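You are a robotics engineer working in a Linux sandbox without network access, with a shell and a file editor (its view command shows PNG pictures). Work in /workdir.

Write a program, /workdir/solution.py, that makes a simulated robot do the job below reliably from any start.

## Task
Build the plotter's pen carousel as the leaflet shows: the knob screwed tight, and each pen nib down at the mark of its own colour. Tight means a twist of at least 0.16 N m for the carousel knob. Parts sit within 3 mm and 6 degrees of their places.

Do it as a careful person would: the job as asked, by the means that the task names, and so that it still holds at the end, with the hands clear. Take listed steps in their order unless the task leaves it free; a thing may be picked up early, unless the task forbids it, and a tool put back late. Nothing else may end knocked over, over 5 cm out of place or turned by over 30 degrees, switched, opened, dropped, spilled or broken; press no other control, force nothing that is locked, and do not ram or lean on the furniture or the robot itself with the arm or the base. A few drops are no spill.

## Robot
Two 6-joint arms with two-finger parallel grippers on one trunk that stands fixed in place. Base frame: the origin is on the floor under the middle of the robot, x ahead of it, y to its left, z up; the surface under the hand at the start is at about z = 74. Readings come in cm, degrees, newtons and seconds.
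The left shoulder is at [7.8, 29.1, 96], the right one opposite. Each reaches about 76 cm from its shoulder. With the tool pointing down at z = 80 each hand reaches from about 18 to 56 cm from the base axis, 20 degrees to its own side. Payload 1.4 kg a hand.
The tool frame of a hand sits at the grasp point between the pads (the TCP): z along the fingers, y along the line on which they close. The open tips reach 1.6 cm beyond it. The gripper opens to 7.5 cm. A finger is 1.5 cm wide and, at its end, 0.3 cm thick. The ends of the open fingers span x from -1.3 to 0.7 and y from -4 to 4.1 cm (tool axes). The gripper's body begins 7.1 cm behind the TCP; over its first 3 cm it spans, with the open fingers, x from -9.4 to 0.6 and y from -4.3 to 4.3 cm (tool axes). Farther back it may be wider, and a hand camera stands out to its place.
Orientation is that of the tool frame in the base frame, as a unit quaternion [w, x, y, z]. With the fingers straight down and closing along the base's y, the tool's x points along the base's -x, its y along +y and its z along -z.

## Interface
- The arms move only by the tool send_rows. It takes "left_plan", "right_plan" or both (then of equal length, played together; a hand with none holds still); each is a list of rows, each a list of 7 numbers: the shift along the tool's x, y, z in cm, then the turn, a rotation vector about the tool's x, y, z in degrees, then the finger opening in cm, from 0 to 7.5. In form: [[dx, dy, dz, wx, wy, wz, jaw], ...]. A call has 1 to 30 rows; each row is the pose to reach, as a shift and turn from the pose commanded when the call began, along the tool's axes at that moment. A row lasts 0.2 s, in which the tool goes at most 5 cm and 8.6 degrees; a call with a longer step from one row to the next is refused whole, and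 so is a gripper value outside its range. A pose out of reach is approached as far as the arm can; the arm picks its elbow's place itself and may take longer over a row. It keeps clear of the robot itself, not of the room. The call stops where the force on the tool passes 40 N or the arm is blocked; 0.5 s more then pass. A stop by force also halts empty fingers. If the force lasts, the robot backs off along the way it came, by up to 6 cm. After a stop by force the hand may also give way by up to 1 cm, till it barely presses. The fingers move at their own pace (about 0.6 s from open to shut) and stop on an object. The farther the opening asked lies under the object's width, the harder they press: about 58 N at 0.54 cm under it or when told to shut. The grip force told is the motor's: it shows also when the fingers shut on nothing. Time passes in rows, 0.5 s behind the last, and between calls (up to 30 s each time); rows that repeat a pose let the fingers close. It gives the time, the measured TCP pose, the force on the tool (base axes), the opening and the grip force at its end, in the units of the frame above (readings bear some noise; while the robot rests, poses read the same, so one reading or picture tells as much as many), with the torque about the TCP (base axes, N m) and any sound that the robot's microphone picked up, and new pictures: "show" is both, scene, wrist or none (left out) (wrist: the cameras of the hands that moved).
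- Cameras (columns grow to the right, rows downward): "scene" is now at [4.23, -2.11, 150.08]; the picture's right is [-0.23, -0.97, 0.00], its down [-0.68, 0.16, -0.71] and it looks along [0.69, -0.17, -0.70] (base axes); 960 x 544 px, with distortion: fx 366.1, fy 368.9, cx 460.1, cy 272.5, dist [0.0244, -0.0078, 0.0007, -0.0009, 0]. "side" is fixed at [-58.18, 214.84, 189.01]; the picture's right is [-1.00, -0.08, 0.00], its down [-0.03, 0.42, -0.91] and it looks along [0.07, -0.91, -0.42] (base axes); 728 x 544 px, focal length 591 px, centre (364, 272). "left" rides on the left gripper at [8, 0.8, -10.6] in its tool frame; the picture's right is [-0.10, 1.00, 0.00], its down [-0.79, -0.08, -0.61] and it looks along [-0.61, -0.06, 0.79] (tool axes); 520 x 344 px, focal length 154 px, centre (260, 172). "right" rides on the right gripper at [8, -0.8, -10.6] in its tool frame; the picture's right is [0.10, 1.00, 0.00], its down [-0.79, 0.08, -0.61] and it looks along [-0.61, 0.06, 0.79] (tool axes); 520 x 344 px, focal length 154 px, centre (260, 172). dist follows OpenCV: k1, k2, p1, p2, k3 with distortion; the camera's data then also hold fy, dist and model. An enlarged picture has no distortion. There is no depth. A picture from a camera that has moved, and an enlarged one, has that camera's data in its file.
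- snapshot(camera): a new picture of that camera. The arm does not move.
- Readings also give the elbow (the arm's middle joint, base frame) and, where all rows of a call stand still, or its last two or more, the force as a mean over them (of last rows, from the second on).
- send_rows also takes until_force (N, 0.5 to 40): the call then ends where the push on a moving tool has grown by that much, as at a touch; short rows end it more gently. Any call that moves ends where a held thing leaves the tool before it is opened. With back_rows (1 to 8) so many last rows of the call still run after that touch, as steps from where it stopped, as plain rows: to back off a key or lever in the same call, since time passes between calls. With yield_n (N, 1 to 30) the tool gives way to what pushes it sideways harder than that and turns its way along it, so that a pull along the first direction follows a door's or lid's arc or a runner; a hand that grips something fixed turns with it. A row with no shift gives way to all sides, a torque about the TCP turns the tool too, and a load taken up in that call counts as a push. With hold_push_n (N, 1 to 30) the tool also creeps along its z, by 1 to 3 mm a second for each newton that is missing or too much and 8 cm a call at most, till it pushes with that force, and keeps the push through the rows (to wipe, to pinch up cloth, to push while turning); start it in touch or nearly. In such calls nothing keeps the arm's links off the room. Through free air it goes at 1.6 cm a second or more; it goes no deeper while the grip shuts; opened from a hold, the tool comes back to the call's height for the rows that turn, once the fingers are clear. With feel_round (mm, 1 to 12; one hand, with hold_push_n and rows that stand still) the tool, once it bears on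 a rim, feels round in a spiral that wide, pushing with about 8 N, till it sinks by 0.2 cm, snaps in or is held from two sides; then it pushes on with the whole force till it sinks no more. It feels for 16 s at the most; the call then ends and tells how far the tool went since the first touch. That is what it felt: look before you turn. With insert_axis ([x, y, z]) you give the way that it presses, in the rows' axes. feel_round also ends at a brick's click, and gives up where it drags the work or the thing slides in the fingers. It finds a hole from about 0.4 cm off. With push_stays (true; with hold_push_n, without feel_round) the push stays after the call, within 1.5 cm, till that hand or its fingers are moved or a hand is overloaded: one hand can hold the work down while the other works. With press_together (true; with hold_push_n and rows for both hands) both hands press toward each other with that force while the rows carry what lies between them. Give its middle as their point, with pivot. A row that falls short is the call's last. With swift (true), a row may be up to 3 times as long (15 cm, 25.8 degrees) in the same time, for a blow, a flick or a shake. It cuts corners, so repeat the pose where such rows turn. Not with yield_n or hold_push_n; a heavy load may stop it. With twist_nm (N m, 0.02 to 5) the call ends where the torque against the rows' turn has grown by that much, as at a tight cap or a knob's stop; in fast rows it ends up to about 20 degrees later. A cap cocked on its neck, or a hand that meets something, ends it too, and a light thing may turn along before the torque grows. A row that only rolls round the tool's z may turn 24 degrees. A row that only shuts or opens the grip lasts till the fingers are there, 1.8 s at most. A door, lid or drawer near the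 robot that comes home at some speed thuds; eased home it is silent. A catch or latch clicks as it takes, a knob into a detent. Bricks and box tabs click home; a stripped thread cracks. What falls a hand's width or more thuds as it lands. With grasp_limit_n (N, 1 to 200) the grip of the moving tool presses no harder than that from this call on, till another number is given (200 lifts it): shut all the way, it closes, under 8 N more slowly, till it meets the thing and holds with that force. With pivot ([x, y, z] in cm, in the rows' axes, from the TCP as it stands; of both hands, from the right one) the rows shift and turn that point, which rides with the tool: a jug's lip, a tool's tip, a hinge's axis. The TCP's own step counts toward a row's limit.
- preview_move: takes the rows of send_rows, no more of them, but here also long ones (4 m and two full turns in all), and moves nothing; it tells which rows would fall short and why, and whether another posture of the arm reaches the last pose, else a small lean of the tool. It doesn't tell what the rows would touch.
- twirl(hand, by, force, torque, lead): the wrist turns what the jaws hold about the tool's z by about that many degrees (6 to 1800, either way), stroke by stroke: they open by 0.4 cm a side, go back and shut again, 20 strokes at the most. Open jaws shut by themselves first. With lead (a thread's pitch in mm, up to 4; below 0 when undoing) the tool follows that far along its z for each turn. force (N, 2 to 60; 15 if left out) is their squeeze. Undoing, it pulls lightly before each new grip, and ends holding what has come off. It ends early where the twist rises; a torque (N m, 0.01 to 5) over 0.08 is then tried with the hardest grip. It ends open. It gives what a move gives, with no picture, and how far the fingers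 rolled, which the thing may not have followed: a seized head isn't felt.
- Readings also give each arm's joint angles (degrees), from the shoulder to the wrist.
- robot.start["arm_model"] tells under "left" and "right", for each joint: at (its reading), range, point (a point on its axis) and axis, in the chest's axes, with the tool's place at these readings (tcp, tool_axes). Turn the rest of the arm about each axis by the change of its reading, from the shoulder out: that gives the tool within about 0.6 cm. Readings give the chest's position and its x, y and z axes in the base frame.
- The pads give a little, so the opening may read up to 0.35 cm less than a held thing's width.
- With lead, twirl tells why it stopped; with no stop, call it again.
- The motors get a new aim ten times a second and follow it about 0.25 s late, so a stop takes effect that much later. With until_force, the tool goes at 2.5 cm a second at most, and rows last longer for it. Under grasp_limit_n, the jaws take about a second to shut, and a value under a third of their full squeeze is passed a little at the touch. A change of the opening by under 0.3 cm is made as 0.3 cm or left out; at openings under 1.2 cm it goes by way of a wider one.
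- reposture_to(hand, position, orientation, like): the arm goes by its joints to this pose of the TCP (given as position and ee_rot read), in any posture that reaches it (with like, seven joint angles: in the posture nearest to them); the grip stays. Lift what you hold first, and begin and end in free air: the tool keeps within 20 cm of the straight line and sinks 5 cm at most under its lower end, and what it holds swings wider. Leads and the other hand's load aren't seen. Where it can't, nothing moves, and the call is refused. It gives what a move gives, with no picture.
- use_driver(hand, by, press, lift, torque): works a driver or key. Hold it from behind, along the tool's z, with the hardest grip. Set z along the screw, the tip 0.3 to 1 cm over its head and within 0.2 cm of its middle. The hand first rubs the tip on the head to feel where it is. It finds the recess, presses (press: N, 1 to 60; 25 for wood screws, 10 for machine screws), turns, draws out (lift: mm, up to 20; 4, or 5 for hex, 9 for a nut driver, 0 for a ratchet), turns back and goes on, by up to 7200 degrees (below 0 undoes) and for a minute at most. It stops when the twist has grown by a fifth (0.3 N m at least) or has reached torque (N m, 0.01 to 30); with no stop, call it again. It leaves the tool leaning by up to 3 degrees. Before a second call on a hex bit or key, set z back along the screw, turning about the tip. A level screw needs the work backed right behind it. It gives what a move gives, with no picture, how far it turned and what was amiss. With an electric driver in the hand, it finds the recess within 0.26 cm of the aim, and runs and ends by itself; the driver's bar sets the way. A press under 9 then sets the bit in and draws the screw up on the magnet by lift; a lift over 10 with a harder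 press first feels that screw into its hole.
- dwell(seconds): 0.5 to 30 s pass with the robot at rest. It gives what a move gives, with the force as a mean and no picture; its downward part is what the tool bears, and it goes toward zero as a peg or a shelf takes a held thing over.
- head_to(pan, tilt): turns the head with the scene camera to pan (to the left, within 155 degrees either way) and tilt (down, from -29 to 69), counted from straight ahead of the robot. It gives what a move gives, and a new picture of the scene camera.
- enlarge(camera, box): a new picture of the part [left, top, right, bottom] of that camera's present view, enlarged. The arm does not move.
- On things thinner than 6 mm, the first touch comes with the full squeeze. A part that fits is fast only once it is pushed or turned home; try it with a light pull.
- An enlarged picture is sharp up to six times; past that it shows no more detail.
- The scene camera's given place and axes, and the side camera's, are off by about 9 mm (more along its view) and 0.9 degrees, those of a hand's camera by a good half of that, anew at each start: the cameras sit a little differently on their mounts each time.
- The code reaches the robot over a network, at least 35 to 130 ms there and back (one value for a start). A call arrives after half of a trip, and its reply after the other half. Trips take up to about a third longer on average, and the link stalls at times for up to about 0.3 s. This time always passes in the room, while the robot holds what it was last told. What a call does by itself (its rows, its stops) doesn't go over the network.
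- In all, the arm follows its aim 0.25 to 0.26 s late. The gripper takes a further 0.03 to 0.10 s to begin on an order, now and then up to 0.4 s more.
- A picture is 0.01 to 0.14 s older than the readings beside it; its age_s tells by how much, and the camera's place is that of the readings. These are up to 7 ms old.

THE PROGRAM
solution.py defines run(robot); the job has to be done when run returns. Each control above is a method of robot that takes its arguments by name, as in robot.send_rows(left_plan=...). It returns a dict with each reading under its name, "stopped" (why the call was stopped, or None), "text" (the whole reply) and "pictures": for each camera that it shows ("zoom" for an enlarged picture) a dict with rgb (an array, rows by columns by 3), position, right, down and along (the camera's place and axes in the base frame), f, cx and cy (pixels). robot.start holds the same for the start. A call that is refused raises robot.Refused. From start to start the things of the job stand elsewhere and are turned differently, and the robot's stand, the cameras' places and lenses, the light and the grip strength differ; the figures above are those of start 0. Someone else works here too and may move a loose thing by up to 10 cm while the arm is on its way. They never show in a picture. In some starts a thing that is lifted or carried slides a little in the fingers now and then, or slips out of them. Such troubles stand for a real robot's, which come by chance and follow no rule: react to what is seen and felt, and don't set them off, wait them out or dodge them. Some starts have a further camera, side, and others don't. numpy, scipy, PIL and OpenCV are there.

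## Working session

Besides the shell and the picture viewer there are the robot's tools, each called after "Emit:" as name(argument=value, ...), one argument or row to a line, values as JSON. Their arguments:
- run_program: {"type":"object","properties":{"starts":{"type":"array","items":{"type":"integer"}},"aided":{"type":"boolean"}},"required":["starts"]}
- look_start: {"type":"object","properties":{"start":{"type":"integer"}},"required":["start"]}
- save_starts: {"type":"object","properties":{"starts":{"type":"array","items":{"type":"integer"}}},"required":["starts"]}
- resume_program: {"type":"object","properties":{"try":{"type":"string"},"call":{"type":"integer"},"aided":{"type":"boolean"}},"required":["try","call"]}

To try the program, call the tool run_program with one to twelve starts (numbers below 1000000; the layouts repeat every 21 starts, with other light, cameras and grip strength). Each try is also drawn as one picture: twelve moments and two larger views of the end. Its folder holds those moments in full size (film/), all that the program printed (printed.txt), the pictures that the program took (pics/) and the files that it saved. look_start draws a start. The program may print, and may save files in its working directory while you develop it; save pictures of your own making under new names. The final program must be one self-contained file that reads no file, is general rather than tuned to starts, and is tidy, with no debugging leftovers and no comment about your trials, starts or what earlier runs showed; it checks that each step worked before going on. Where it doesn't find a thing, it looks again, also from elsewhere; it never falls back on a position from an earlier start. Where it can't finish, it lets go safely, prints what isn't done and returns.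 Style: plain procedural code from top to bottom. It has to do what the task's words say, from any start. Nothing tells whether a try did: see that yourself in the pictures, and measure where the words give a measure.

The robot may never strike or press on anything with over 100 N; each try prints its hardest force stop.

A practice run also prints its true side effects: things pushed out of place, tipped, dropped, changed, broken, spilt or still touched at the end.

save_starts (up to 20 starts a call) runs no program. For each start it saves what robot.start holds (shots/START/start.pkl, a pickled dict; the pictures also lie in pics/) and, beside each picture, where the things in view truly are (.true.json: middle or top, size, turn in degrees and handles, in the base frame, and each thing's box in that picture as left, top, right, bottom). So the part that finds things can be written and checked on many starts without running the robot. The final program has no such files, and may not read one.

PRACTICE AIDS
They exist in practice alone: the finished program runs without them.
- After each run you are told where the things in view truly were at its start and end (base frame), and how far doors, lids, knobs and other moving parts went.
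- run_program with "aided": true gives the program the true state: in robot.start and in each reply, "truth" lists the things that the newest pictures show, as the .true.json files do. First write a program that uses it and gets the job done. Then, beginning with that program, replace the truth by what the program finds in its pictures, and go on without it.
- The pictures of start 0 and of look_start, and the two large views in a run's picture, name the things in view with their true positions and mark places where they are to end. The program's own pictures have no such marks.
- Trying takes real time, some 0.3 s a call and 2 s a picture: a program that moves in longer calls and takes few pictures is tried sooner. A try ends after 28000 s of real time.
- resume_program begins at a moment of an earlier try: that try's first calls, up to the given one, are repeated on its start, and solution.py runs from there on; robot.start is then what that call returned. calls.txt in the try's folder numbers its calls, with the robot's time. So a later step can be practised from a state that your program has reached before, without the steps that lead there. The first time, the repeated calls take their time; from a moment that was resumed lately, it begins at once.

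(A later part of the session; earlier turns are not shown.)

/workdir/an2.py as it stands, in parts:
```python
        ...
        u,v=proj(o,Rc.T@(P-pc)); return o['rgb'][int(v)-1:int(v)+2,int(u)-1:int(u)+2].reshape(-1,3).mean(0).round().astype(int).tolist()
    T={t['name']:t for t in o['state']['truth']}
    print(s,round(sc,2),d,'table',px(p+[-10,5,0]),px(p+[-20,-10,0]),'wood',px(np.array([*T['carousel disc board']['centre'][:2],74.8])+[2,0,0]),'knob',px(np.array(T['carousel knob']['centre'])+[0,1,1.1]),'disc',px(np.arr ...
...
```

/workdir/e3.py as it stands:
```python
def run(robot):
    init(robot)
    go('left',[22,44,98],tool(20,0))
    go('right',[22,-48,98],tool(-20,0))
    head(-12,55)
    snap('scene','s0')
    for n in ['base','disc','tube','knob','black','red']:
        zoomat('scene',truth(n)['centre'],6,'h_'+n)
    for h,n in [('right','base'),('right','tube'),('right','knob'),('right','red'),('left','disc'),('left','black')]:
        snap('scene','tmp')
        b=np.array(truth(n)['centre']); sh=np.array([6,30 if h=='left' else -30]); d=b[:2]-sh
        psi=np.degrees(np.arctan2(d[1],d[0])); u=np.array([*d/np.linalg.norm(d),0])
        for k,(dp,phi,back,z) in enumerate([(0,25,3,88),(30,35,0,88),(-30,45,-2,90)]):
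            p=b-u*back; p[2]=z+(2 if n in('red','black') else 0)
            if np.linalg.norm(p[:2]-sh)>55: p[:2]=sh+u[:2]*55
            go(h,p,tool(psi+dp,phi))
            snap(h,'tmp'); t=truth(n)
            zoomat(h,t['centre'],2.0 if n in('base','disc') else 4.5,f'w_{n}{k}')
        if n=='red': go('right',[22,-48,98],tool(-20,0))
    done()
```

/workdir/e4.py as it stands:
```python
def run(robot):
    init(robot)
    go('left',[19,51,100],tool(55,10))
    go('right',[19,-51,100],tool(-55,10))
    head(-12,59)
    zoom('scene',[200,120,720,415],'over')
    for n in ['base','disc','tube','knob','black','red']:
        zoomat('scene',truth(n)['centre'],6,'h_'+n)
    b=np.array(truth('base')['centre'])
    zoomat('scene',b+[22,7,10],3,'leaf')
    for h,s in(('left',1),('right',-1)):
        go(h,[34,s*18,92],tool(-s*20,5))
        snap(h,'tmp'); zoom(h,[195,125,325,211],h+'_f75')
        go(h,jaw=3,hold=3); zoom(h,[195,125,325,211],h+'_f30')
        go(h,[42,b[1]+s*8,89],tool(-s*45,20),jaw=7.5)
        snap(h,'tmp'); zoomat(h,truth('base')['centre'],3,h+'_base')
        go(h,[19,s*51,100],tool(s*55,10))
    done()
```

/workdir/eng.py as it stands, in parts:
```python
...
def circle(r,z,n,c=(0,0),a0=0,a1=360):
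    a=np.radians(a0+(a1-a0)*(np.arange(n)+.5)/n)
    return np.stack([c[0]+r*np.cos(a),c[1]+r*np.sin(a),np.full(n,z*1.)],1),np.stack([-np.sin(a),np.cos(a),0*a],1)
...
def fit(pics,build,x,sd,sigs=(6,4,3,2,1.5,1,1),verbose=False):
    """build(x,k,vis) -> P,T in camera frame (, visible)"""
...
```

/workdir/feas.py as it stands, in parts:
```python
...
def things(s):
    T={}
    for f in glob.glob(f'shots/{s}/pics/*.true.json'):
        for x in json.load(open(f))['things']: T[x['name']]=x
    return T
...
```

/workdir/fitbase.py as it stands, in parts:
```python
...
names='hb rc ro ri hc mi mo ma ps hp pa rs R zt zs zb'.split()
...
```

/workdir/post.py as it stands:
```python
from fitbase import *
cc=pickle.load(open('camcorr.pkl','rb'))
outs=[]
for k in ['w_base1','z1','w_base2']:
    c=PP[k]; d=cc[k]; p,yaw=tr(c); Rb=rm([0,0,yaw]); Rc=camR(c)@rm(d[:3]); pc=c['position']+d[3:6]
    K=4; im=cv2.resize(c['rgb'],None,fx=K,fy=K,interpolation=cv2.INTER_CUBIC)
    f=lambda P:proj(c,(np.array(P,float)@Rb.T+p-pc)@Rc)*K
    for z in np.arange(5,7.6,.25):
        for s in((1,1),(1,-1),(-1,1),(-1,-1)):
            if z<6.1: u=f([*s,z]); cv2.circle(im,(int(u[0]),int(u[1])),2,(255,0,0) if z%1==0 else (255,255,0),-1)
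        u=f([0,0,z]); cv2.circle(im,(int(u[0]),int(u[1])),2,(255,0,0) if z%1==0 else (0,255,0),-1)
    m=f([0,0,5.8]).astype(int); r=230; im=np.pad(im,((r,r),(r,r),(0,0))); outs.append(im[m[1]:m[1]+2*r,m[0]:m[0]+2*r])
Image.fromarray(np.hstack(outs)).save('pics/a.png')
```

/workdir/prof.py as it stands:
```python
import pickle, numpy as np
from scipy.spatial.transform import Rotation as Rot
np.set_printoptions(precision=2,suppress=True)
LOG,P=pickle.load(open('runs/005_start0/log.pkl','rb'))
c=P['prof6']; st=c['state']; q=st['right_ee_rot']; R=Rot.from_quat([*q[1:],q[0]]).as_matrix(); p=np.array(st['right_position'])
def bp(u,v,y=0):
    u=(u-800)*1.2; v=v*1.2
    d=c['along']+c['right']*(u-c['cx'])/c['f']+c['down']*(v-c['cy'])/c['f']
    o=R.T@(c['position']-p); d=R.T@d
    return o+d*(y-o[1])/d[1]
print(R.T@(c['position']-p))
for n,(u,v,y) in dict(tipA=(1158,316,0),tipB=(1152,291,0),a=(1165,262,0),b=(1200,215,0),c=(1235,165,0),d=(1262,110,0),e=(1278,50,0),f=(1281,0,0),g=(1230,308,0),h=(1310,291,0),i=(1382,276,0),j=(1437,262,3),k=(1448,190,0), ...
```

```bash
cd /workdir && sed -i "s/T={t\['name'\]:t for t in o\['state'\]\['truth'\]}/T={t['name']:t for l in LOG for t in l[1].get('truth',[]) or []}/" an2.py && python3 an2.py; python3 - <<'E'
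import pickle
for s in range(20):
    d=pickle.load(open(f'shots/{s}/start.pkl','rb')); c=d['pictures']['scene']
    print(s,c['rgb'].shape[:2],round(c['f']),round(c['cx']),round(c['cy']),c['position'],[round(d['pictures'][h]['f']) for h in('left','right')],d['pictures']['left']['rgb'].shape[:2],d['head pan, tilt'],d['left_position'],d['right_position'])
E
```

```text
1 0.79 [-0.7   0.19 -0.14 -1.28 -0.29  1.92] table [149, 155, 158] [147, 153, 156] wood [162, 144, 112] knob [213, 215, 215] disc [70, 72, 74]
  mark [[39, 39, 41], [156, 37, 39], [193, 98, 32], [213, 181, 43], [69, 142, 83], [52, 99, 188], [121, 78, 171], [231, 149, 183]]
  pen  [[31, 31, 31], [178, 44, 46], [214, 114, 38], [145, 121, 34], [41, 88, 49], [49, 87, 163], [62, 42, 85], [218, 138, 169]]
3 0.81 [-0.57  0.18  0.13  0.47  0.55  0.66] table [107, 106, 122] [150, 145, 144] wood [197, 163, 122] knob [149, 140, 134] disc [65, 61, 59]
  mark [[44, 41, 41], [150, 36, 36], [188, 87, 28], [226, 183, 56], [63, 131, 70], [52, 87, 158], [107, 66, 139], [228, 133, 159]]
  pen  [[39, 34, 33], [200, 52, 52], [225, 110, 38], [221, 177, 42], [59, 117, 64], [54, 87, 158], [102, 63, 130], [226, 133, 157]]
7 0.84 [-0.25  0.75 -1.14 -1.01  0.38  0.69] table [177, 183, 179] [167, 173, 170] wood [196, 175, 131] knob [251, 254, 249] disc [44, 45, 44]
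  mark [[47, 46, 46], [165, 41, 41], [211, 112, 39], [220, 199, 64], [74, 167, 89], [55, 107, 195], [132, 85, 178], [251, 167, 196]]
  pen  [[45, 45, 43], [215, 58, 56], [249, 145, 56], [213, 179, 40], [61, 126, 69], [64, 117, 203], [104, 72, 137], [253, 174, 199]]
11 0.82 [-0.34  0.52 -0.22  0.17 -0.1   0.34] table [164, 166, 164] [170, 172, 172] wood [226, 196, 151] knob [255, 253, 247] disc [110, 108, 106]
  mark [[44, 42, 42], [167, 44, 44], [210, 104, 39], [247, 213, 73], [79, 157, 88], [64, 107, 189], [125, 82, 164], [244, 153, 182]]
  pen  [[47, 44, 43], [213, 58, 59], [245, 132, 46], [228, 193, 49], [65, 136, 75], [61, 104, 184], [104, 69, 141], [252, 163, 191]]
13 0.79 [ 0.16 -0.2  -0.03  0.13 -0.98  0.45] table [180, 178, 176] [170, 169, 166] wood [200, 173, 129] knob [243, 237, 227] disc [69, 68, 66]
  mark [[45, 44, 42], [186, 47, 47], [218, 106, 33], [230, 208, 68], [81, 167, 92], [60, 110, 201], [141, 89, 185], [255, 169, 198]]
  pen  [[37, 35, 32], [219, 54, 53], [250, 133, 45], [183, 149, 40], [65, 128, 72], [60, 106, 190], [89, 60, 112], [253, 166, 194]]
16 0.79 [ 0.97 -0.57 -0.17 -0.84 -0.1   1.25] table [122, 122, 123] [118, 118, 119] wood [168, 144, 111] knob [193, 188, 183] disc [59, 57, 57]
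  mark [[28, 26, 26], [116, 26, 26], [173, 88, 38], [196, 161, 43], [48, 105, 57], [39, 70, 133], [89, 58, 121], [181, 104, 130]]
  pen  [[40, 38, 38], [137, 31, 32], [163, 77, 25], [192, 160, 51], [55, 108, 61], [34, 61, 117], [91, 63, 118], [167, 94, 115]]
0 (544, 960) 366 460 272 [  4.23  -2.11 150.08] [154, 154] (344, 520) [-13.5, 44.5] [29.33, 15.88, 102.31] [28.5, -42.48, 96.78]
1 (544, 960) 409 460 272 [  3.33  -0.15 148.17] [154, 154] (344, 520) [-1.1, 56.1] [31.65, 23.53, 99.17] [28.86, -42.26, 96.75]
2 (544, 960) 417 460 272 [  2.8   -1.86 148.17] [154, 154] (344, 520) [-14.1, 57.5] [34.92, 18.55, 96.93] [28.55, -42.29, 100.04]
3 (544, 960) 397 460 272 [  3.32  -1.35 148.61] [154, 154] (344, 520) [-9.6, 54.3] [30.7, 13.16, 96.92] [25.29, -46.98, 96.78]
4 (544, 960) 351 460 272 [  3.23  -1.54 148.55] [154, 154] (344, 520) [-11.1, 54.7] [29.39, 15.77, 101.1] [27.42, -44.29, 102.38]
5 (544, 960) 359 460 272 [  2.72  -1.36 147.99] [154, 154] (344, 520) [-10.5, 58.9] [25.02, 46.96, 102.38] [26.93, -45.32, 99.9]
6 (544, 960) 377 460 272 [  3.61  -0.94 148.9 ] [154, 154] (344, 520) [-6.6, 52.3] [33.89, 20.13, 96.92] [27.72, -43.69, 96.73]
7 (544, 960) 352 460 272 [  2.53  -2.71 148.18] [154, 154] (344, 520) [-20.8, 57.5] [31.06, 12.22, 96.92] [25.08, -47.33, 96.91]
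8 (544, 960) 430 460 272 [  3.18  -2.85 148.92] [154, 154] (344, 520) [-20.2, 52.1] [30.45, 13.63, 96.93] [25.87, -46.63, 96.87]
9 (544, 960) 455 460 272 [  3.14  -1.85 148.54] [154, 154] (344, 520) [-13.4, 54.8] [25.89, 9.03, 102.32] [25.27, -47.23, 96.84]
10 (544, 960) 368 460 272 [  3.22  -0.91 148.43] [154, 154] (344, 520) [-6.6, 55.6] [34.04, 20.01, 96.95] [28.7, -42.21, 100.24]
11 (544, 960) 349 460 272 [  2.61  -2.19 148.07] [154, 154] (344, 520) [-16.9, 58.2] [34.93, 18.69, 96.9] [27.68, -44.31, 96.85]
12 (544, 960) 427 460 272 [  3.25  -0.84 148.46] [154, 154] (344, 520) [-6.1, 55.4] [34.08, 20.04, 96.92] [28.84, -42.17, 101.92]
13 (544, 960) 424 460 272 [  2.71  -2.93 148.45] [154, 154] (344, 520) [-21.8, 55.5] [30.02, 14.51, 102.3] [26.86, -45.33, 96.92]
14 (544, 960) 448 460 272 [  3.25  -1.34 148.54] [154, 154] (344, 520) [-9.7, 54.8] [29.03, 16.47, 100.36] [28.13, -43.68, 96.84]
15 (544, 960) 452 460 272 [  3.23  -1.53 148.55] [154, 154] (344, 520) [-11.0, 54.8] [29.72, 15.23, 96.94] [27.14, -44.88, 96.69]
16 (544, 960) 407 460 272 [  3.36  -2.19 148.89] [154, 154] (344, 520) [-15.4, 52.4] [34.88, 23.33, 96.92] [26.86, -5.15, 96.92]
17 (544, 960) 407 460 272 [  2.49  -3.38 148.43] [154, 154] (344, 520) [-25.4, 55.7] [32.62, 22.35, 99.64] [27.58, -44.09, 96.79]
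18 (544, 960) 455 460 272 [  3.39  -1.08 148.65] [154, 154] (344, 520) [-7.7, 54.0] [32.06, 23.1, 101.3] [29.57, -40.56, 99.19]
19 (544, 960) 450 460 272 [  3.59  -0.54 148.82] [154, 154] (344, 520) [-3.7, 52.8] [29.7, 15.16, 101.8] [28.33, -42.92, 101.69]
```

```bash
cd /workdir && python3 - <<'E'
import pickle, cv2, numpy as np
from PIL import Image
LOG,PP=pickle.load(open('runs/006_start4/log.pkl','rb'))
ims=[PP[f'w_{n}{k}']['rgb'] for n in('knob','tube','disc') for k in range(3)]
Image.fromarray(np.vstack([np.hstack(ims[i:i+3]) for i in (0,3,6)])).save('pics/a.png')
E
```

```text
(no output)
```

View /workdir/pics/a.png

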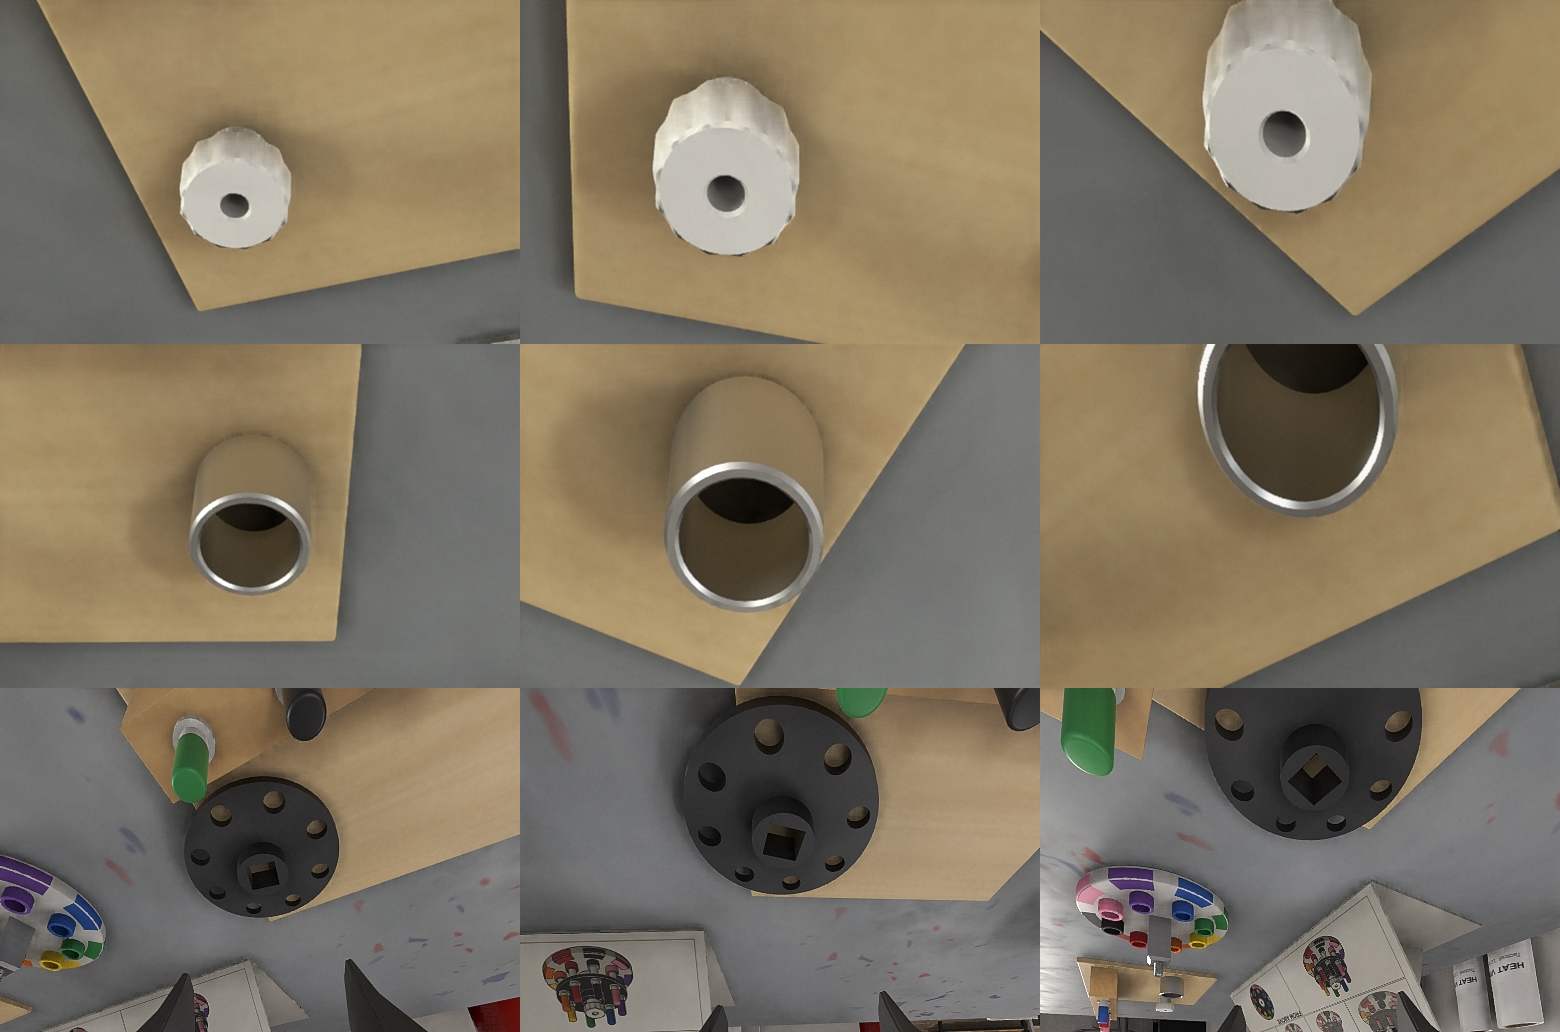

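```bash
mkdir -p /workdir/src /workdir/old && cd /workdir && mv e1.py e2.py e3.py e4.py find_or.py mont.py post.py prof.py reach.py an1.py an2.py old/ 
cat > src/a_geometry.py <<'E'
"""Builds the pen carousel: base, spacer tube, guide disc, knob, eight pens.

Every part is located by fitting its known outline to the edges in a picture.
The head camera finds the parts; the hand cameras guide each grasp and each
insertion, because the arms' own readings are too coarse for that.
Lengths are in cm, angles in degrees, poses are 4 x 4 matrices.
"""
import cv2
import numpy as np
from numpy.linalg import inv, norm
from scipy.spatial.transform import Rotation

TABLE = 74.0
UP = np.array([0.0, 0.0, 1.0])
HANDS = ("left", "right")
SIDE = {"left": 1, "right": -1}

# The marks on the base, anticlockwise from above, and the leaflet's pen order.
MARKS = ("black", "red", "orange", "yellow", "green", "blue", "purple", "pink")
PENS = ("red", "black", "yellow", "orange", "blue", "green", "pink", "purple")
TINT = {"red": (1, .26, .26), "orange": (1, .52, .17), "yellow": (1, .84, .24),
        "green": (.49, 1, .55), "blue": (.3, .54, 1), "purple": (.73, .49, 1),
        "pink": (1, .63, .76)}


# ---------------------------------------------------------------- geometry

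def turn(vector):
    return Rotation.from_rotvec(np.asarray(vector, float), degrees=True).as_matrix()


def turn_vector(rotation):
    return Rotation.from_matrix(rotation).as_rotvec(degrees=True)


def spin(angle):
    return turn([0, 0, angle])


def swing(source, target):
    """The smallest rotation that takes one unit vector to another."""
    axis = np.cross(source, target)
    return turn(axis / (norm(axis) + 1e-12) * between(source, target))


def between(a, b):
    return np.degrees(np.arctan2(norm(np.cross(a, b)), np.dot(a, b)))


def bearing(vector):
    return np.degrees(np.arctan2(vector[1], vector[0]))


def polar(radius, angle):
    return radius * np.array([np.cos(np.radians(angle)), np.sin(np.radians(angle))])


def pose(rotation=np.eye(3), position=(0, 0, 0)):
    result = np.eye(4)
    result[:3, :3], result[:3, 3] = rotation, position
    return result


def shift(vector):
    return pose(position=vector)


def rise(height):
    return shift([0, 0, height])


def about(rotation, point):
    return pose(rotation, point - rotation @ point)


def apply(transform, points):
    return np.asarray(points, float) @ transform[:3, :3].T + transform[:3, 3]


def blend(start, end, share):
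    vector = turn_vector(start[:3, :3].T @ end[:3, :3])
    return pose(start[:3, :3] @ turn(share * vector),
                start[:3, 3] + share * (end[:3, 3] - start[:3, 3]))


def gap(start, end):
    """Distance and angle between two poses."""
    return norm(end[:3, 3] - start[:3, 3]), norm(turn_vector(start[:3, :3].T @ end[:3, :3]))


# ------------------------------------------------------------------ shapes
# A shape has edges (points with their directions), round walls whose flanks
# depend on the view, and upright prisms (solids less holes) that hide things.

def ring(radius, z, at=(0, 0), start=0, end=360):
    count = max(5, int((end - start) / 360 * (8 + 14 * radius)))
    angle = np.radians(start + (end - start) * (np.arange(count) + .5) / count)
    cos, sin, zero = np.cos(angle), np.sin(angle), np.zeros(count)
    return np.stack([at[0] + radius * cos, at[1] + radius * sin, z + zero, -sin, cos, zero], 1)


def line(start, end, density=3):
    way = np.subtract(end, start)
    count = max(3, int(norm(way) * density))
    points = start + way * (np.arange(count)[:, None] + .5) / count
    return np.hstack([points, np.tile(way / norm(way), (count, 1))])


def square(half, z, density=3):
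    corners = [(half, half, z), (-half, half, z), (-half, -half, z), (half, -half, z)]
    return np.vstack([line(corners[i - 1], corners[i], density) for i in range(4)])


def rod(radius, low, high, at=(0, 0)):
    return (*at, radius, 0, low, high)


def block(half_x, half_y, low, high, at=(0, 0)):
    return (*at, half_x, half_y, low, high)


def shape(solids, holes=(), edges=(), walls=(), grip=0.0, width=0.0):
    solids = np.array(solids, float)
    hull = []
    for x, y, half_x, half_y, low, high in solids:
        if half_y:
            rim = [(a * half_x, b * half_y) for a in (-1, 1) for b in (-1, 1)]
        else:
            rim = [polar(half_x, angle) for angle in range(0, 360, 30)]
        hull += [(x + a, y + b, z) for a, b in rim for z in (low, high)]
    return {"solids": solids, "holes": np.array(holes, float).reshape(-1, 6),
            "edges": np.vstack([np.zeros((0, 6)), *edges]), "walls": walls,
            "hull": np.array(hull), "middle": np.array([0, 0, solids[:, 5].max() / 2]),
            "grip": grip, "width": width}


def mark_angle(colour):
    return -67.5 + 45 * MARKS.index(colour)


def base_edges():
    edges = [square(1, 1.4), square(1, 5.56), ring(.305, 7.28)]
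    edges += [line((x, y, 1.4), (x, y, 5.56)) for x in (-1, 1) for y in (-1, 1)]
    for colour, cup in zip(MARKS, CUPS):
        ends = mark_angle(colour) - 14.4, mark_angle(colour) + 14.4
        edges += [ring(.943, 2.48, cup), ring(.646, 2.48, cup), ring(.943, 1.4, cup)]
        edges += [ring(radius, z, (0, 0), *ends)
                  for radius, z in ((5.5, 1.4), (6.67, 1.4), (6.8, 1.265), (6.8, .155))]
        edges += [line((*polar(5.5, end), 1.4), (*polar(6.67, end), 1.4)) for end in ends]
    return edges


CUPS = [polar(4.4, mark_angle(colour)) for colour in MARKS]
SHAPES = {
    "base": shape(
        [rod(6.8, 0, 1.4), block(1, 1, 1.4, 5.7), rod(.385, 5.7, 7.25)]
        + [rod(.943, 1.4, 2.48, cup) for cup in CUPS],
        edges=base_edges(),
        walls=[(cup, .943, 1.4, .943, 2.48) for cup in CUPS] + [((0, 0), .385, 6.1, .385, 7.1)],
        grip=4.4, width=2.0),
    "tube": shape(
        [rod(1.8, 0, 2.74)], [rod(1.47, 0, 2.8)],
        [ring(1.47, 2.8), ring(1.78, 2.76), ring(1.78, .04), ring(1.47, 0)],
        [((0, 0), 1.8, .1, 1.8, 2.7)], grip=1.9, width=3.6),
    "disc": shape(
        [rod(5.5, 0, .6), rod(1.8, .6, 1.8)],
        [block(1.025, 1.025, 0, 1.8)] + [rod(.66, 0, .6, cup) for cup in CUPS],
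        [ring(5.5, .6), ring(5.5, 0), ring(1.8, 1.8), ring(1.8, .6), square(1.025, 1.8, 6)]
        + [ring(.66, z, cup) for cup in CUPS for z in (0, .6)],
        [((0, 0), 1.8, .6, 1.8, 1.8)], grip=1.65, width=3.6),
    "knob": shape(
        [rod(1.0, 0, 1.3), rod(1.52, 1.3, 2.36)], [rod(.41, 0, 2.4)],
        [ring(1.45, 2.4), ring(.41, 2.4), ring(1.52, 1.3), ring(1.0, 0), ring(.41, 0)],
        [((0, 0), 1.55, 1.3, 1.55, 2.25), ((0, 0), 1.0, 0, 1.0, 1.3)], grip=1.9, width=3.1),
    "pen": shape(
        [rod(.2, 0, .9), rod(.6, .9, 6.53), rod(.83, 3.3, 3.6)], (),
        [ring(.55, 6.6), ring(.6, 4.2), ring(.83, 3.6), ring(.83, 3.3)],
        [((0, 0), .6, 3.7, .6, 6.45), ((0, 0), .6, 1.2, .6, 3.2)], grip=5.6, width=1.2),
    "rack": shape([block(2, 9.3, .8, 5.2), block(9.5, 10, 0, .8, (6.5, 0))]),
}


def shape_of(name):
    return SHAPES["pen" if name in PENS else name.split()[-1]]


def flanks(wall, eye):
    """The two lines along which a round wall turns away from the eye."""
    at, radius_low, low, radius_high, high = wall
    toward = eye[:2] - at
    radius = radius_low + (radius_high - radius_low) * (eye[2] - low) / (high - low)
    spread = np.degrees(np.arccos(np.clip(radius / (norm(toward) + 1e-9), -1, 1)))
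    return [line((*(at + polar(radius_low, angle)), low), (*(at + polar(radius_high, angle)), high), 5)
            for angle in (bearing(toward) - spread, bearing(toward) + spread)]


def passage(prisms, points, eye, grow):
    """Where the lines from the points (0) to the eye (1) enter and leave each prism."""
    way = (eye - points + 1e-9)[:, None]
    start = points[:, None, :2] - prisms[:, :2]
    half = prisms[:, 2:4] + grow
    levels = (prisms[:, 4:] + (-grow, grow) - points[:, None, 2:]) / way[..., 2:]
    a, b = (way[..., :2] ** 2).sum(2), (start * way[..., :2]).sum(2)
    root = np.sqrt(np.maximum(b * b - a * ((start ** 2).sum(2) - half[:, 0] ** 2), 0))
    faces = np.stack([(-half - start) / way[..., :2], (half - start) / way[..., :2]])
    is_round = prisms[:, 3] == 0
    enter = np.where(is_round, (-b - root) / a, faces.min(0).max(2))
    leave = np.where(is_round, (-b + root) / a, faces.max(0).min(2))
    return np.maximum(enter, levels.min(2)).clip(0), np.minimum(leave, levels.max(2)).clip(None, 1)


def hidden_by(name, place, points, eye, grow):
    """Which of the points the named thing hides from the eye."""
    local = inv(place)
    points, eye, form = apply(local, points), apply(local, eye), shape_of(name)
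    enter, leave = passage(form["solids"], points, eye, grow)
    hole_enter, hole_leave = passage(form["holes"], points, eye, .03)
    through = (hole_enter[:, None] <= enter[..., None]) & (hole_leave[:, None] >= leave[..., None])
    return ((leave > enter) & ~through.any(2)).any(1)


def distance_to(name, place, points):
    """Distance from each point to the named thing."""
    solids = shape_of(name)["solids"]
    local = apply(inv(place), points)[..., None, :]
    across = np.abs(local[..., :2] - solids[:, :2])
    flat = np.where(solids[:, 3] == 0, (norm(across, axis=-1) - solids[:, 2]).clip(0),
                    norm((across - solids[:, 2:4]).clip(0), axis=-1))
    above = np.maximum(solids[:, 4] - local[..., 2], local[..., 2] - solids[:, 5]).clip(0)
    return np.hypot(flat, above).min(-1)


def middle(name, place):
    return apply(place, shape_of(name)["middle"])


def hull(name, place):
    return apply(place, shape_of(name)["hull"])

E
cat > src/b_vision.py <<'E'

# ------------------------------------------------------- fitting to pictures
# A scene maps the names of things to their poses.

def prepare(shot, view):
    """A picture with its camera's pose, ready for fitting."""
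    rgb = shot["rgb"].astype(np.float32)
    return {"rgb": cv2.GaussianBlur(rgb, (0, 0), .7), "view": view, "f": shot["f"],
            "centre": np.array([shot["cx"], shot["cy"]]), "size": np.array(rgb.shape[1::-1]),
            "free": np.ones(rgb.shape[:2], np.uint8), "grain": {}}


def project(picture, points):
    local = apply(inv(picture["view"]), points)
    return picture["centre"] + picture["f"] * local[..., :2] / local[..., 2:].clip(.5)


def ray(picture, pixel):
    way = picture["view"][:3, :3] @ [*((pixel - picture["centre"]) / picture["f"]), 1]
    return way / norm(way)


def sample(image, pixels):
    pixels = np.atleast_2d(pixels - .5).astype(np.float32)
    grid = pixels.reshape(len(pixels), -1, 2)
    values = cv2.remap(image, grid[..., 0], grid[..., 1], cv2.INTER_LINEAR,
                       borderMode=cv2.BORDER_REPLICATE)
    return values.reshape(pixels.shape[:-1] + image.shape[2:])


def paint_out(mask, pixels, value, margin=0):
    outline = cv2.convexHull(pixels.clip(-5000, 5000).astype(np.int32))
    cv2.fillConvexPoly(mask, outline, value)
    if margin:
        cv2.polylines(mask, [outline], True, value, 2 * margin)


def grain(picture, scale):
    """The edges' directions, as cosine and sine of the double angle, at a reduced scale."""
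    if scale not in picture["grain"]:
        image = cv2.resize(picture["rgb"], None, fx=1 / scale, fy=1 / scale,
                           interpolation=cv2.INTER_AREA)
        image = cv2.GaussianBlur(image, (0, 0), 1.2)
        dx, dy = (cv2.Sobel(image, cv2.CV_32F, *order) / 8 for order in ((1, 0), (0, 1)))
        xx, yy, xy = (dx * dx).sum(2), (dy * dy).sum(2), (dx * dy).sum(2)
        picture["grain"][scale] = np.dstack([xx - yy, 2 * xy]) / (xx + yy + 12)[..., None]
    return picture["grain"][scale]


def doubled(normals):
    return np.stack([normals[:, 0] ** 2 - normals[:, 1] ** 2, 2 * normals[:, 0] * normals[:, 1]], 1)


def visible_edges(picture, scene, names):
    """Points on the edges of the named things that show, with pixels and pixel normals."""
    eye, edges = picture["view"][:3, 3], []
    for name in names:
        form, place = shape_of(name), scene[name]
        local_eye = apply(inv(place), eye)
        local = np.vstack([form["edges"]] + [f for w in form["walls"] for f in flanks(w, local_eye)])
        edges.append(np.hstack([apply(place, local[:, :3]), local[:, 3:] @ place[:3, :3].T]))
    edges = np.vstack(edges)
    pixels = project(picture, edges[:, :3])
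    edges = edges[((pixels > 3) & (pixels < picture["size"] - 3)).all(1)]
    for name, place in scene.items():
        edges = edges[~hidden_by(name, place, edges[:, :3], eye, -.03 if name in names else .03)]
    pixels = project(picture, edges[:, :3])
    shown = picture["free"][pixels[:, 1].astype(int), pixels[:, 0].astype(int)] > 0
    edges, pixels = edges[shown], pixels[shown]
    along = project(picture, edges[:, :3] + .01 * edges[:, 3:]) - pixels
    along /= norm(along, axis=1, keepdims=True) + 1e-12
    return edges[:, :3], pixels, np.stack([-along[:, 1], along[:, 0]], 1)


def nearest_edges(picture, pixels, normals, spread):
    """How far along each normal the likeliest edge lies, and how clear it is."""
    steps = np.arange(-3 * spread - 1, 3 * spread + 1.01, .5)
    lines = pixels[:, None] + normals[:, None] * steps[:, None]
    along = (normals[:, ::-1] * (-1, 1))[:, None]
    profile = sum(sample(picture["rgb"], lines + side * along) for side in (-1.5, 0, 1.5)) / 3
    slope, steps = norm(profile[:, 2:] - profile[:, :-2], axis=2), steps[2:-2]
    before, here, after = slope[:, :-2], slope[:, 1:-1], slope[:, 2:]
    merit = (here >= after) * (here > before) * here / (here + 12) * np.exp(-.5 * (steps / spread) ** 2)
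    best = np.arange(len(pixels)), merit.argmax(1)
    before, here, after = before[best], here[best], after[best]
    vertex = .5 * (before - after) / np.minimum(before - 2 * here + after, -1e-6)
    offsets = steps[best[1]] + .5 * vertex.clip(-.5, .5)
    direction = sample(grain(picture, 1), pixels + normals * offsets[:, None])
    parallel = (direction * doubled(normals)).sum(1) / (norm(direction, axis=1) + 1e-6)
    return offsets, (merit[best] > 0) * here ** 2 / (here ** 2 + 40) * parallel.clip(0)


def moved(scene, names, change):
    return {name: change @ place if name in names else place for name, place in scene.items()}


def refine(picture, scene, names, spread, slack):
    """The move of the named things that lays their edges on the picture's, and its score.

    Slack is how far they may plausibly have turned and shifted."""
    pivot, change = middle(names[0], scene[names[0]]), np.eye(4)
    axes, prior = picture["view"][:3, :3], np.repeat(slack, 3) ** -2.0
    for spread in np.geomspace(spread, 1, 6).tolist() + [1]:
        points, pixels, normals = visible_edges(picture, moved(scene, names, change), names)
        if len(points) < 15:
            return change, 0.0
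        offsets, clarity = nearest_edges(picture, pixels, normals, spread)
        local, centre = apply(inv(picture["view"]), points), apply(change, pivot)
        inward = -(normals * local[:, :2]).sum(1) / local[:, 2]
        pull = np.column_stack([normals, inward]) * picture["f"] / local[:, 2:] @ axes.T
        effect = np.hstack([np.radians(np.cross(points - centre, pull)), pull])
        so_far, step = np.hstack([turn_vector(change[:3, :3]), centre - pivot]), np.zeros(6)
        for _ in range(5):
            misses = offsets - effect @ step
            weights = clarity / (1 + (misses / (.7 * spread)) ** 2) ** 2 / spread ** 2
            step = np.linalg.solve(effect.T @ (effect * weights[:, None]) + np.diag(prior),
                                   effect.T @ (weights * offsets) - prior * so_far)
        change = shift(step[3:]) @ about(turn(step[:3]), centre) @ change
    return change, (clarity * np.exp(-.5 * misses ** 2)).sum() / (len(points) + 10)


def slide(picture, scene, names, reach, scale):
    """The shift across the view, up to reach, at which the outline matches best, and its score."""
    points, pixels, normals = visible_edges(picture, scene, names)
    if len(points) < 15:
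        return np.eye(4), 0.0
    per_cm = picture["f"] / apply(inv(picture["view"]), points)[:, 2].mean() / scale
    span = int(reach * per_cm) + 1
    field = np.pad(grain(picture, scale), ((span, span + 1), (span, span + 1), (0, 0)))
    total = np.zeros((2 * span + 1, 2 * span + 1), np.float32)
    for (u, v), (a, b) in zip((pixels / scale).astype(int), doubled(normals).astype(np.float32)):
        window = field[v:v + 2 * span + 1, u:u + 2 * span + 1]
        total += a * window[..., 0] + b * window[..., 1]
    across = (np.array(cv2.minMaxLoc(total)[3]) - span) / per_cm
    return shift(picture["view"][:3, :2] @ across), total.max() / (len(points) + 30)


def locate(picture, scene, names, guesses, reach, slack):
    """Tries each guessed move of the named things; gives the best fit and its score."""
    extent = np.ptp(project(picture, hull(names[0], scene[names[0]])), axis=0).max()
    scale = int(np.clip(round(extent / 110), 1, 4))
    rough = []
    for guess in guesses:
        across, score = slide(picture, moved(scene, names, guess), names, reach, scale)
        rough.append((score, across @ guess))
    fits = []
    for _, start in sorted(rough, key=lambda entry: -entry[0])[:3]:
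        change, score = refine(picture, moved(scene, names, start), names, 2.5 * scale, slack)
        fits.append((change @ start, score))
    return max(fits, key=lambda fit: fit[1])


def likeness(rgb, grey, colour):
    """How much pixels look like a colour, from 0 to 1, given the table's grey."""
    rgb = rgb / grey
    brightest, dimmest = rgb.max(-1) + 1e-3, rgb.min(-1)
    if colour == "black":
        return ((.7 - brightest) / .25).clip(0, 1) * (brightest - dimmest < .1)
    if colour == "white":
        return ((dimmest - 1.12) / .2).clip(0, 1)
    miss = ((rgb / brightest[..., None] - TINT[colour]) ** 2).sum(-1)
    return np.exp(-miss / .035) * (brightest / .35).clip(0, 1)


def table_grey(picture):
    rgb = picture["rgb"][::4, ::4].reshape(-1, 3)
    plain = rgb[(rgb.min(1) > .8 * rgb.max(1)) & (rgb.min(1) > 75)]
    return np.median(plain, 0) if len(plain) > 50 else np.full(3, 140.0)


def colour_match(picture, points, colour):
    colours = sample(picture["rgb"], project(picture, points))
    return likeness(colours, table_grey(picture), colour).mean()


def marks_match(picture, place):
    """How well the base's coloured marks agree with a pose of it."""
    return np.mean([colour_match(picture, apply(place, [(*polar(6.1, mark_angle(colour) + off), 1.4)
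                                                        for off in (-7, 0, 7)]), colour)
                    for colour in MARKS])


def cap_match(picture, place, colour):
    return colour_match(picture, apply(place, [(0, 0, z) for z in np.linspace(4.7, 6, 6)]), colour)


def attitudes(name):
    """The ways in which a part may be standing or lying."""
    if name in ("base", "disc"):
        return [spin(angle) for angle in np.arange(0, 45, 7.5)]
    tilts = {"tube": ((20, 8), (90, 16)), "knob": ((20, 6), (65, 16), (90, 16), (180, 1))}
    return [np.eye(3)] + [turn([*polar(tilt, 360 * i / count), 0])
                          for tilt, count in tilts.get(name, ((90, 30),)) for i in range(count)]


def recognise(picture, scene, name, point):
    """The pose of a part that lies near a point, and how sure that is."""
    scene = {**scene, name: shift(point - shape_of(name)["middle"])}
    guesses = [about(attitude, point) for attitude in attitudes(name)]
    change, score = locate(picture, scene, [name], guesses, 4 if name == "base" else 3, (10, 1.5))
    place = change @ scene[name]
    if name == "base":
        place = max((place @ pose(spin(45 * i)) for i in range(8)), key=lambda p: marks_match(picture, p))
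        score *= marks_match(picture, place) > .4
    elif name == "disc":
        place = max((place, place @ pose(spin(45))),
                    key=lambda p: refine(picture, {**scene, name: p}, [name], 1, (1, .1))[1])
    elif name in PENS:
        score *= cap_match(picture, place, name) > .3
    change, _ = refine(picture, {**scene, name: place}, [name], 2, (10, 1.5))
    return change @ place, score


def at_level(picture, pixel, z):
    eye, way = picture["view"][:3, 3], ray(picture, pixel)
    return eye + way * (z - eye[2]) / min(way[2], -.05)


def candidates(picture, scene, name, area):
    """Points within an area at which the picture has the colours of a part."""
    grey = table_grey(picture)
    per_cm = picture["f"] / norm(at_level(picture, picture["size"] / 2, TABLE) - picture["view"][:3, 3])
    colours = {"base": ("red", "yellow", "green", "blue"), "disc": ("black",),
               "tube": ("black",), "knob": ("white",)}.get(name, (name,))
    blur = per_cm * {"base": 4.5, "disc": 3, "tube": .9, "knob": .8}.get(name, .5)
    weight = np.zeros(picture["rgb"].shape[:2], np.float32)
    paint_out(weight, project(picture, area), 1)
    for other, place in scene.items():
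        if "rack" not in other:
            paint_out(weight, project(picture, hull(other, place)), .05, 1)
    heat = np.prod([cv2.GaussianBlur(likeness(picture["rgb"], grey, colour).astype(np.float32) * weight,
                                     (0, 0), blur) for colour in colours], 0)
    for _ in range(5):
        _, peak, _, pixel = cv2.minMaxLoc(heat)
        if peak <= 0:
            return
        yield np.array(pixel) + .5
        cv2.circle(heat, pixel, int(2.5 * per_cm + blur), 0, -1)

E
cat > t_head.py <<'E'
import pickle,time,sys
exec(open('src/a_geometry.py').read()+open('src/b_vision.py').read())
from PIL import Image
np.set_printoptions(precision=2,suppress=True,linewidth=200)
def view(c): return pose(Rotation.from_matrix(np.stack([c['right'],c['down'],c['along']],1)).as_matrix(),c['position'])
AREA=np.array([(20,-70,76),(71,-70,76),(71,38,76),(20,38,76)],float)
TN={'base':'carousel base','disc':'guide disc','tube':'spacer tube','knob':'carousel knob'}
for s in (1,3,7,11,13,16):
    LOG,PP=pickle.load(open(f'runs/007_start{s}/log.pkl','rb'))
    T={t['name']:t for l in LOG for t in l[1].get('truth',[]) or []}
    over=prepare(PP['over'],view(PP['over'])); close=[prepare(c,view(c)) for k,c in PP.items() if k[:2]=='h_']
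    scene={}; print('start',s)
    for name in ('base','disc')+PENS+('knob','tube'):
        t=T[TN.get(name,name+' carousel pen')]; t0=time.time(); out=[]
        for px in candidates(over,scene,name,AREA):
            p=at_level(over,px,81.2 if name in PENS else 76)
            if name in PENS: p=p-[0,0,2]
            c=min(close,key=lambda c:np.abs(project(c,p)/c['size']-.5).max())
            if np.abs(project(c,p)/c['size']-.5).max()>.45: out.append('out'); continue
            pl,sc=recognise(c,scene,name,p); out.append(round(sc,2))
            if sc>.35: scene[name]=pl; break
        if name in scene and (name not in PENS or s==1 or out[0]=='out' or out[0]<.5): print('  ',name,out,middle(name,pl)-t['centre'],'tilt',round(between(pl[:3,2],UP)),t['tilt'],'yaw',round((bearing(pl[:3,0])-t['yaw']+180)%360-180),round(time.time()-t0,1))
        elif name not in scene: print('  ',name,out,'MISSING')
E
python3 t_head.py
```

```text
start 1
   base [np.float64(0.74)] [ 2.2   0.38 -1.26] tilt 1 0 yaw 0 1.1
   disc [np.float64(0.73)] [ 2.15  0.45 -1.23] tilt 1 0 yaw -90 0.4
   red [np.float64(0.58)] [ 2.04  0.57 -1.12] tilt 2 0 yaw 85 0.3
   black ['out', 'out', 'out', 'out', 'out'] MISSING
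   yellow [np.float64(0.58)] [ 1.73  0.25 -0.98] tilt 2 0 yaw 94 0.4
   orange [np.float64(0.53)] [1.32 1.21 0.07] tilt 4 0 yaw 85 0.4
   blue [np.float64(0.6)] [ 1.92  0.61 -0.92] tilt 2 0 yaw 85 0.3
   green [np.float64(0.6)] [ 1.63  0.27 -0.62] tilt 2 0 yaw 94 0.4
   pink [np.float64(0.54)] [0.71 1.69 1.03] tilt 6 0 yaw 85 0.4
   purple [np.float64(0.59)] [ 1.42  0.09 -0.39] tilt 3 0 yaw 94 0.4
   knob [np.float64(0.24), np.float64(0.35)] [ 3.08 47.26 -1.03] tilt 69 0 yaw -76 0.7
   tube ['out', 'out', 'out', 'out', 'out'] MISSING
start 3
   base [np.float64(0.83)] [ 0.3  -0.41 -0.12] tilt 1 0 yaw 0 1.1
   disc [np.float64(0.76)] [ 0.48 -0.46 -0.12] tilt 1 0 yaw 90 0.4
   black ['out', 'out', 'out', 'out', 'out'] MISSING
   knob ['out', 'out', 'out', 'out', 'out'] MISSING
   tube ['out', 'out', 'out', 'out', 'out'] MISSING
start 7
   base [np.float64(0.84)] [ 1.43  0.51 -0.65] tilt 1 0 yaw -1 1.0
   disc [np.float64(0.71)] [1.91 0.47 0.14] tilt 1 0 yaw -1 0.4
   black [np.float64(0.14), np.float64(0.0), np.float64(0.16), np.float64(0.0), 'out'] MISSING
   knob ['out', 'out', 'out', np.float64(0.44)] [ 0.53  0.88 -0.59] tilt 6 0 yaw -80 0.4
   tube [np.float64(0.16), np.float64(0.19), np.float64(0.25), 'out', 'out'] MISSING
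start 11
   base [np.float64(0.82)] [ 0.39  0.75 -0.03] tilt 1 0 yaw 0 1.0
   disc [np.float64(0.05), np.float64(0.76)] [0.68 0.73 0.24] tilt 1 0 yaw 90 0.6
   black [np.float64(0.07), 'out', np.float64(0.0), np.float64(0.16), 'out'] MISSING
   knob ['out', 'out', 'out', 'out', 'out'] MISSING
   tube ['out', 'out', np.float64(0.18), np.float64(0.15), 'out'] MISSING
start 13
   base [np.float64(0.8)] [-0.39  0.71 -0.6 ] tilt 0 0 yaw 0 1.1
   disc [np.float64(0.77)] [-0.47  0.68 -0.75] tilt 0 0 yaw 0 0.4
   black ['out', 'out', 'out', 'out', 'out'] MISSING
   knob [np.float64(0.21), np.float64(0.04), 'out', np.float64(0.24), np.float64(0.03)] MISSING
   tube ['out', 'out', 'out', 'out', 'out'] MISSING
start 16
   base [np.float64(0.82)] [-0.56 -0.56 -2.16] tilt 1 0 yaw 0 1.0
   disc [np.float64(0.2), 'out', 'out', 'out', 'out'] MISSING
   black [np.float64(0.0), np.float64(0.2), np.float64(0.0), 'out', np.float64(0.0)] MISSING
   knob ['out', 'out', 'out', np.float64(0.27), 'out'] MISSING
   tube [np.float64(0.16), 'out', 'out', np.float64(0.14), np.float64(0.21)] MISSING
```

```bash
cd /workdir && cat > t_like.py <<'E'
import pickle,time,sys
exec(open('src/a_geometry.py').read()+open('src/b_vision.py').read())
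from PIL import Image
def view(c): return pose(Rotation.from_matrix(np.stack([c['right'],c['down'],c['along']],1)).as_matrix(),c['position'])
AREA=np.array([(20,-70,76),(71,-70,76),(71,38,76),(20,38,76)],float)
out=[]
for s in (1,3,7,11,13,16):
    LOG,PP=pickle.load(open(f'runs/007_start{s}/log.pkl','rb'))
    o=prepare(PP['over'],view(PP['over'])); g=table_grey(o); print(g)
    im=np.dstack([likeness(o['rgb'],g,'black'),likeness(o['rgb'],g,'white'),o['rgb'][...,1]/500])*255
    im=im.astype(np.uint8).copy(); cv2.polylines(im,[project(o,AREA).astype(np.int32)],True,(255,255,255))
    out.append(cv2.resize(im,(768,435),interpolation=cv2.INTER_AREA))
Image.fromarray(np.vstack([np.hstack(out[i:i+2]) for i in (0,2,4)])).save('pics/a.png')
E
python3 t_like.py
```

```text
[123.56886 127.45722 129.8423 ]
[138.08124 133.87622 132.2489 ]
[147.37444 151.22112 146.59274]
[155.26051 156.46976 154.54967]
[147.25711 146.23154 142.81635]
[111.76545  110.99249  111.203674]
```

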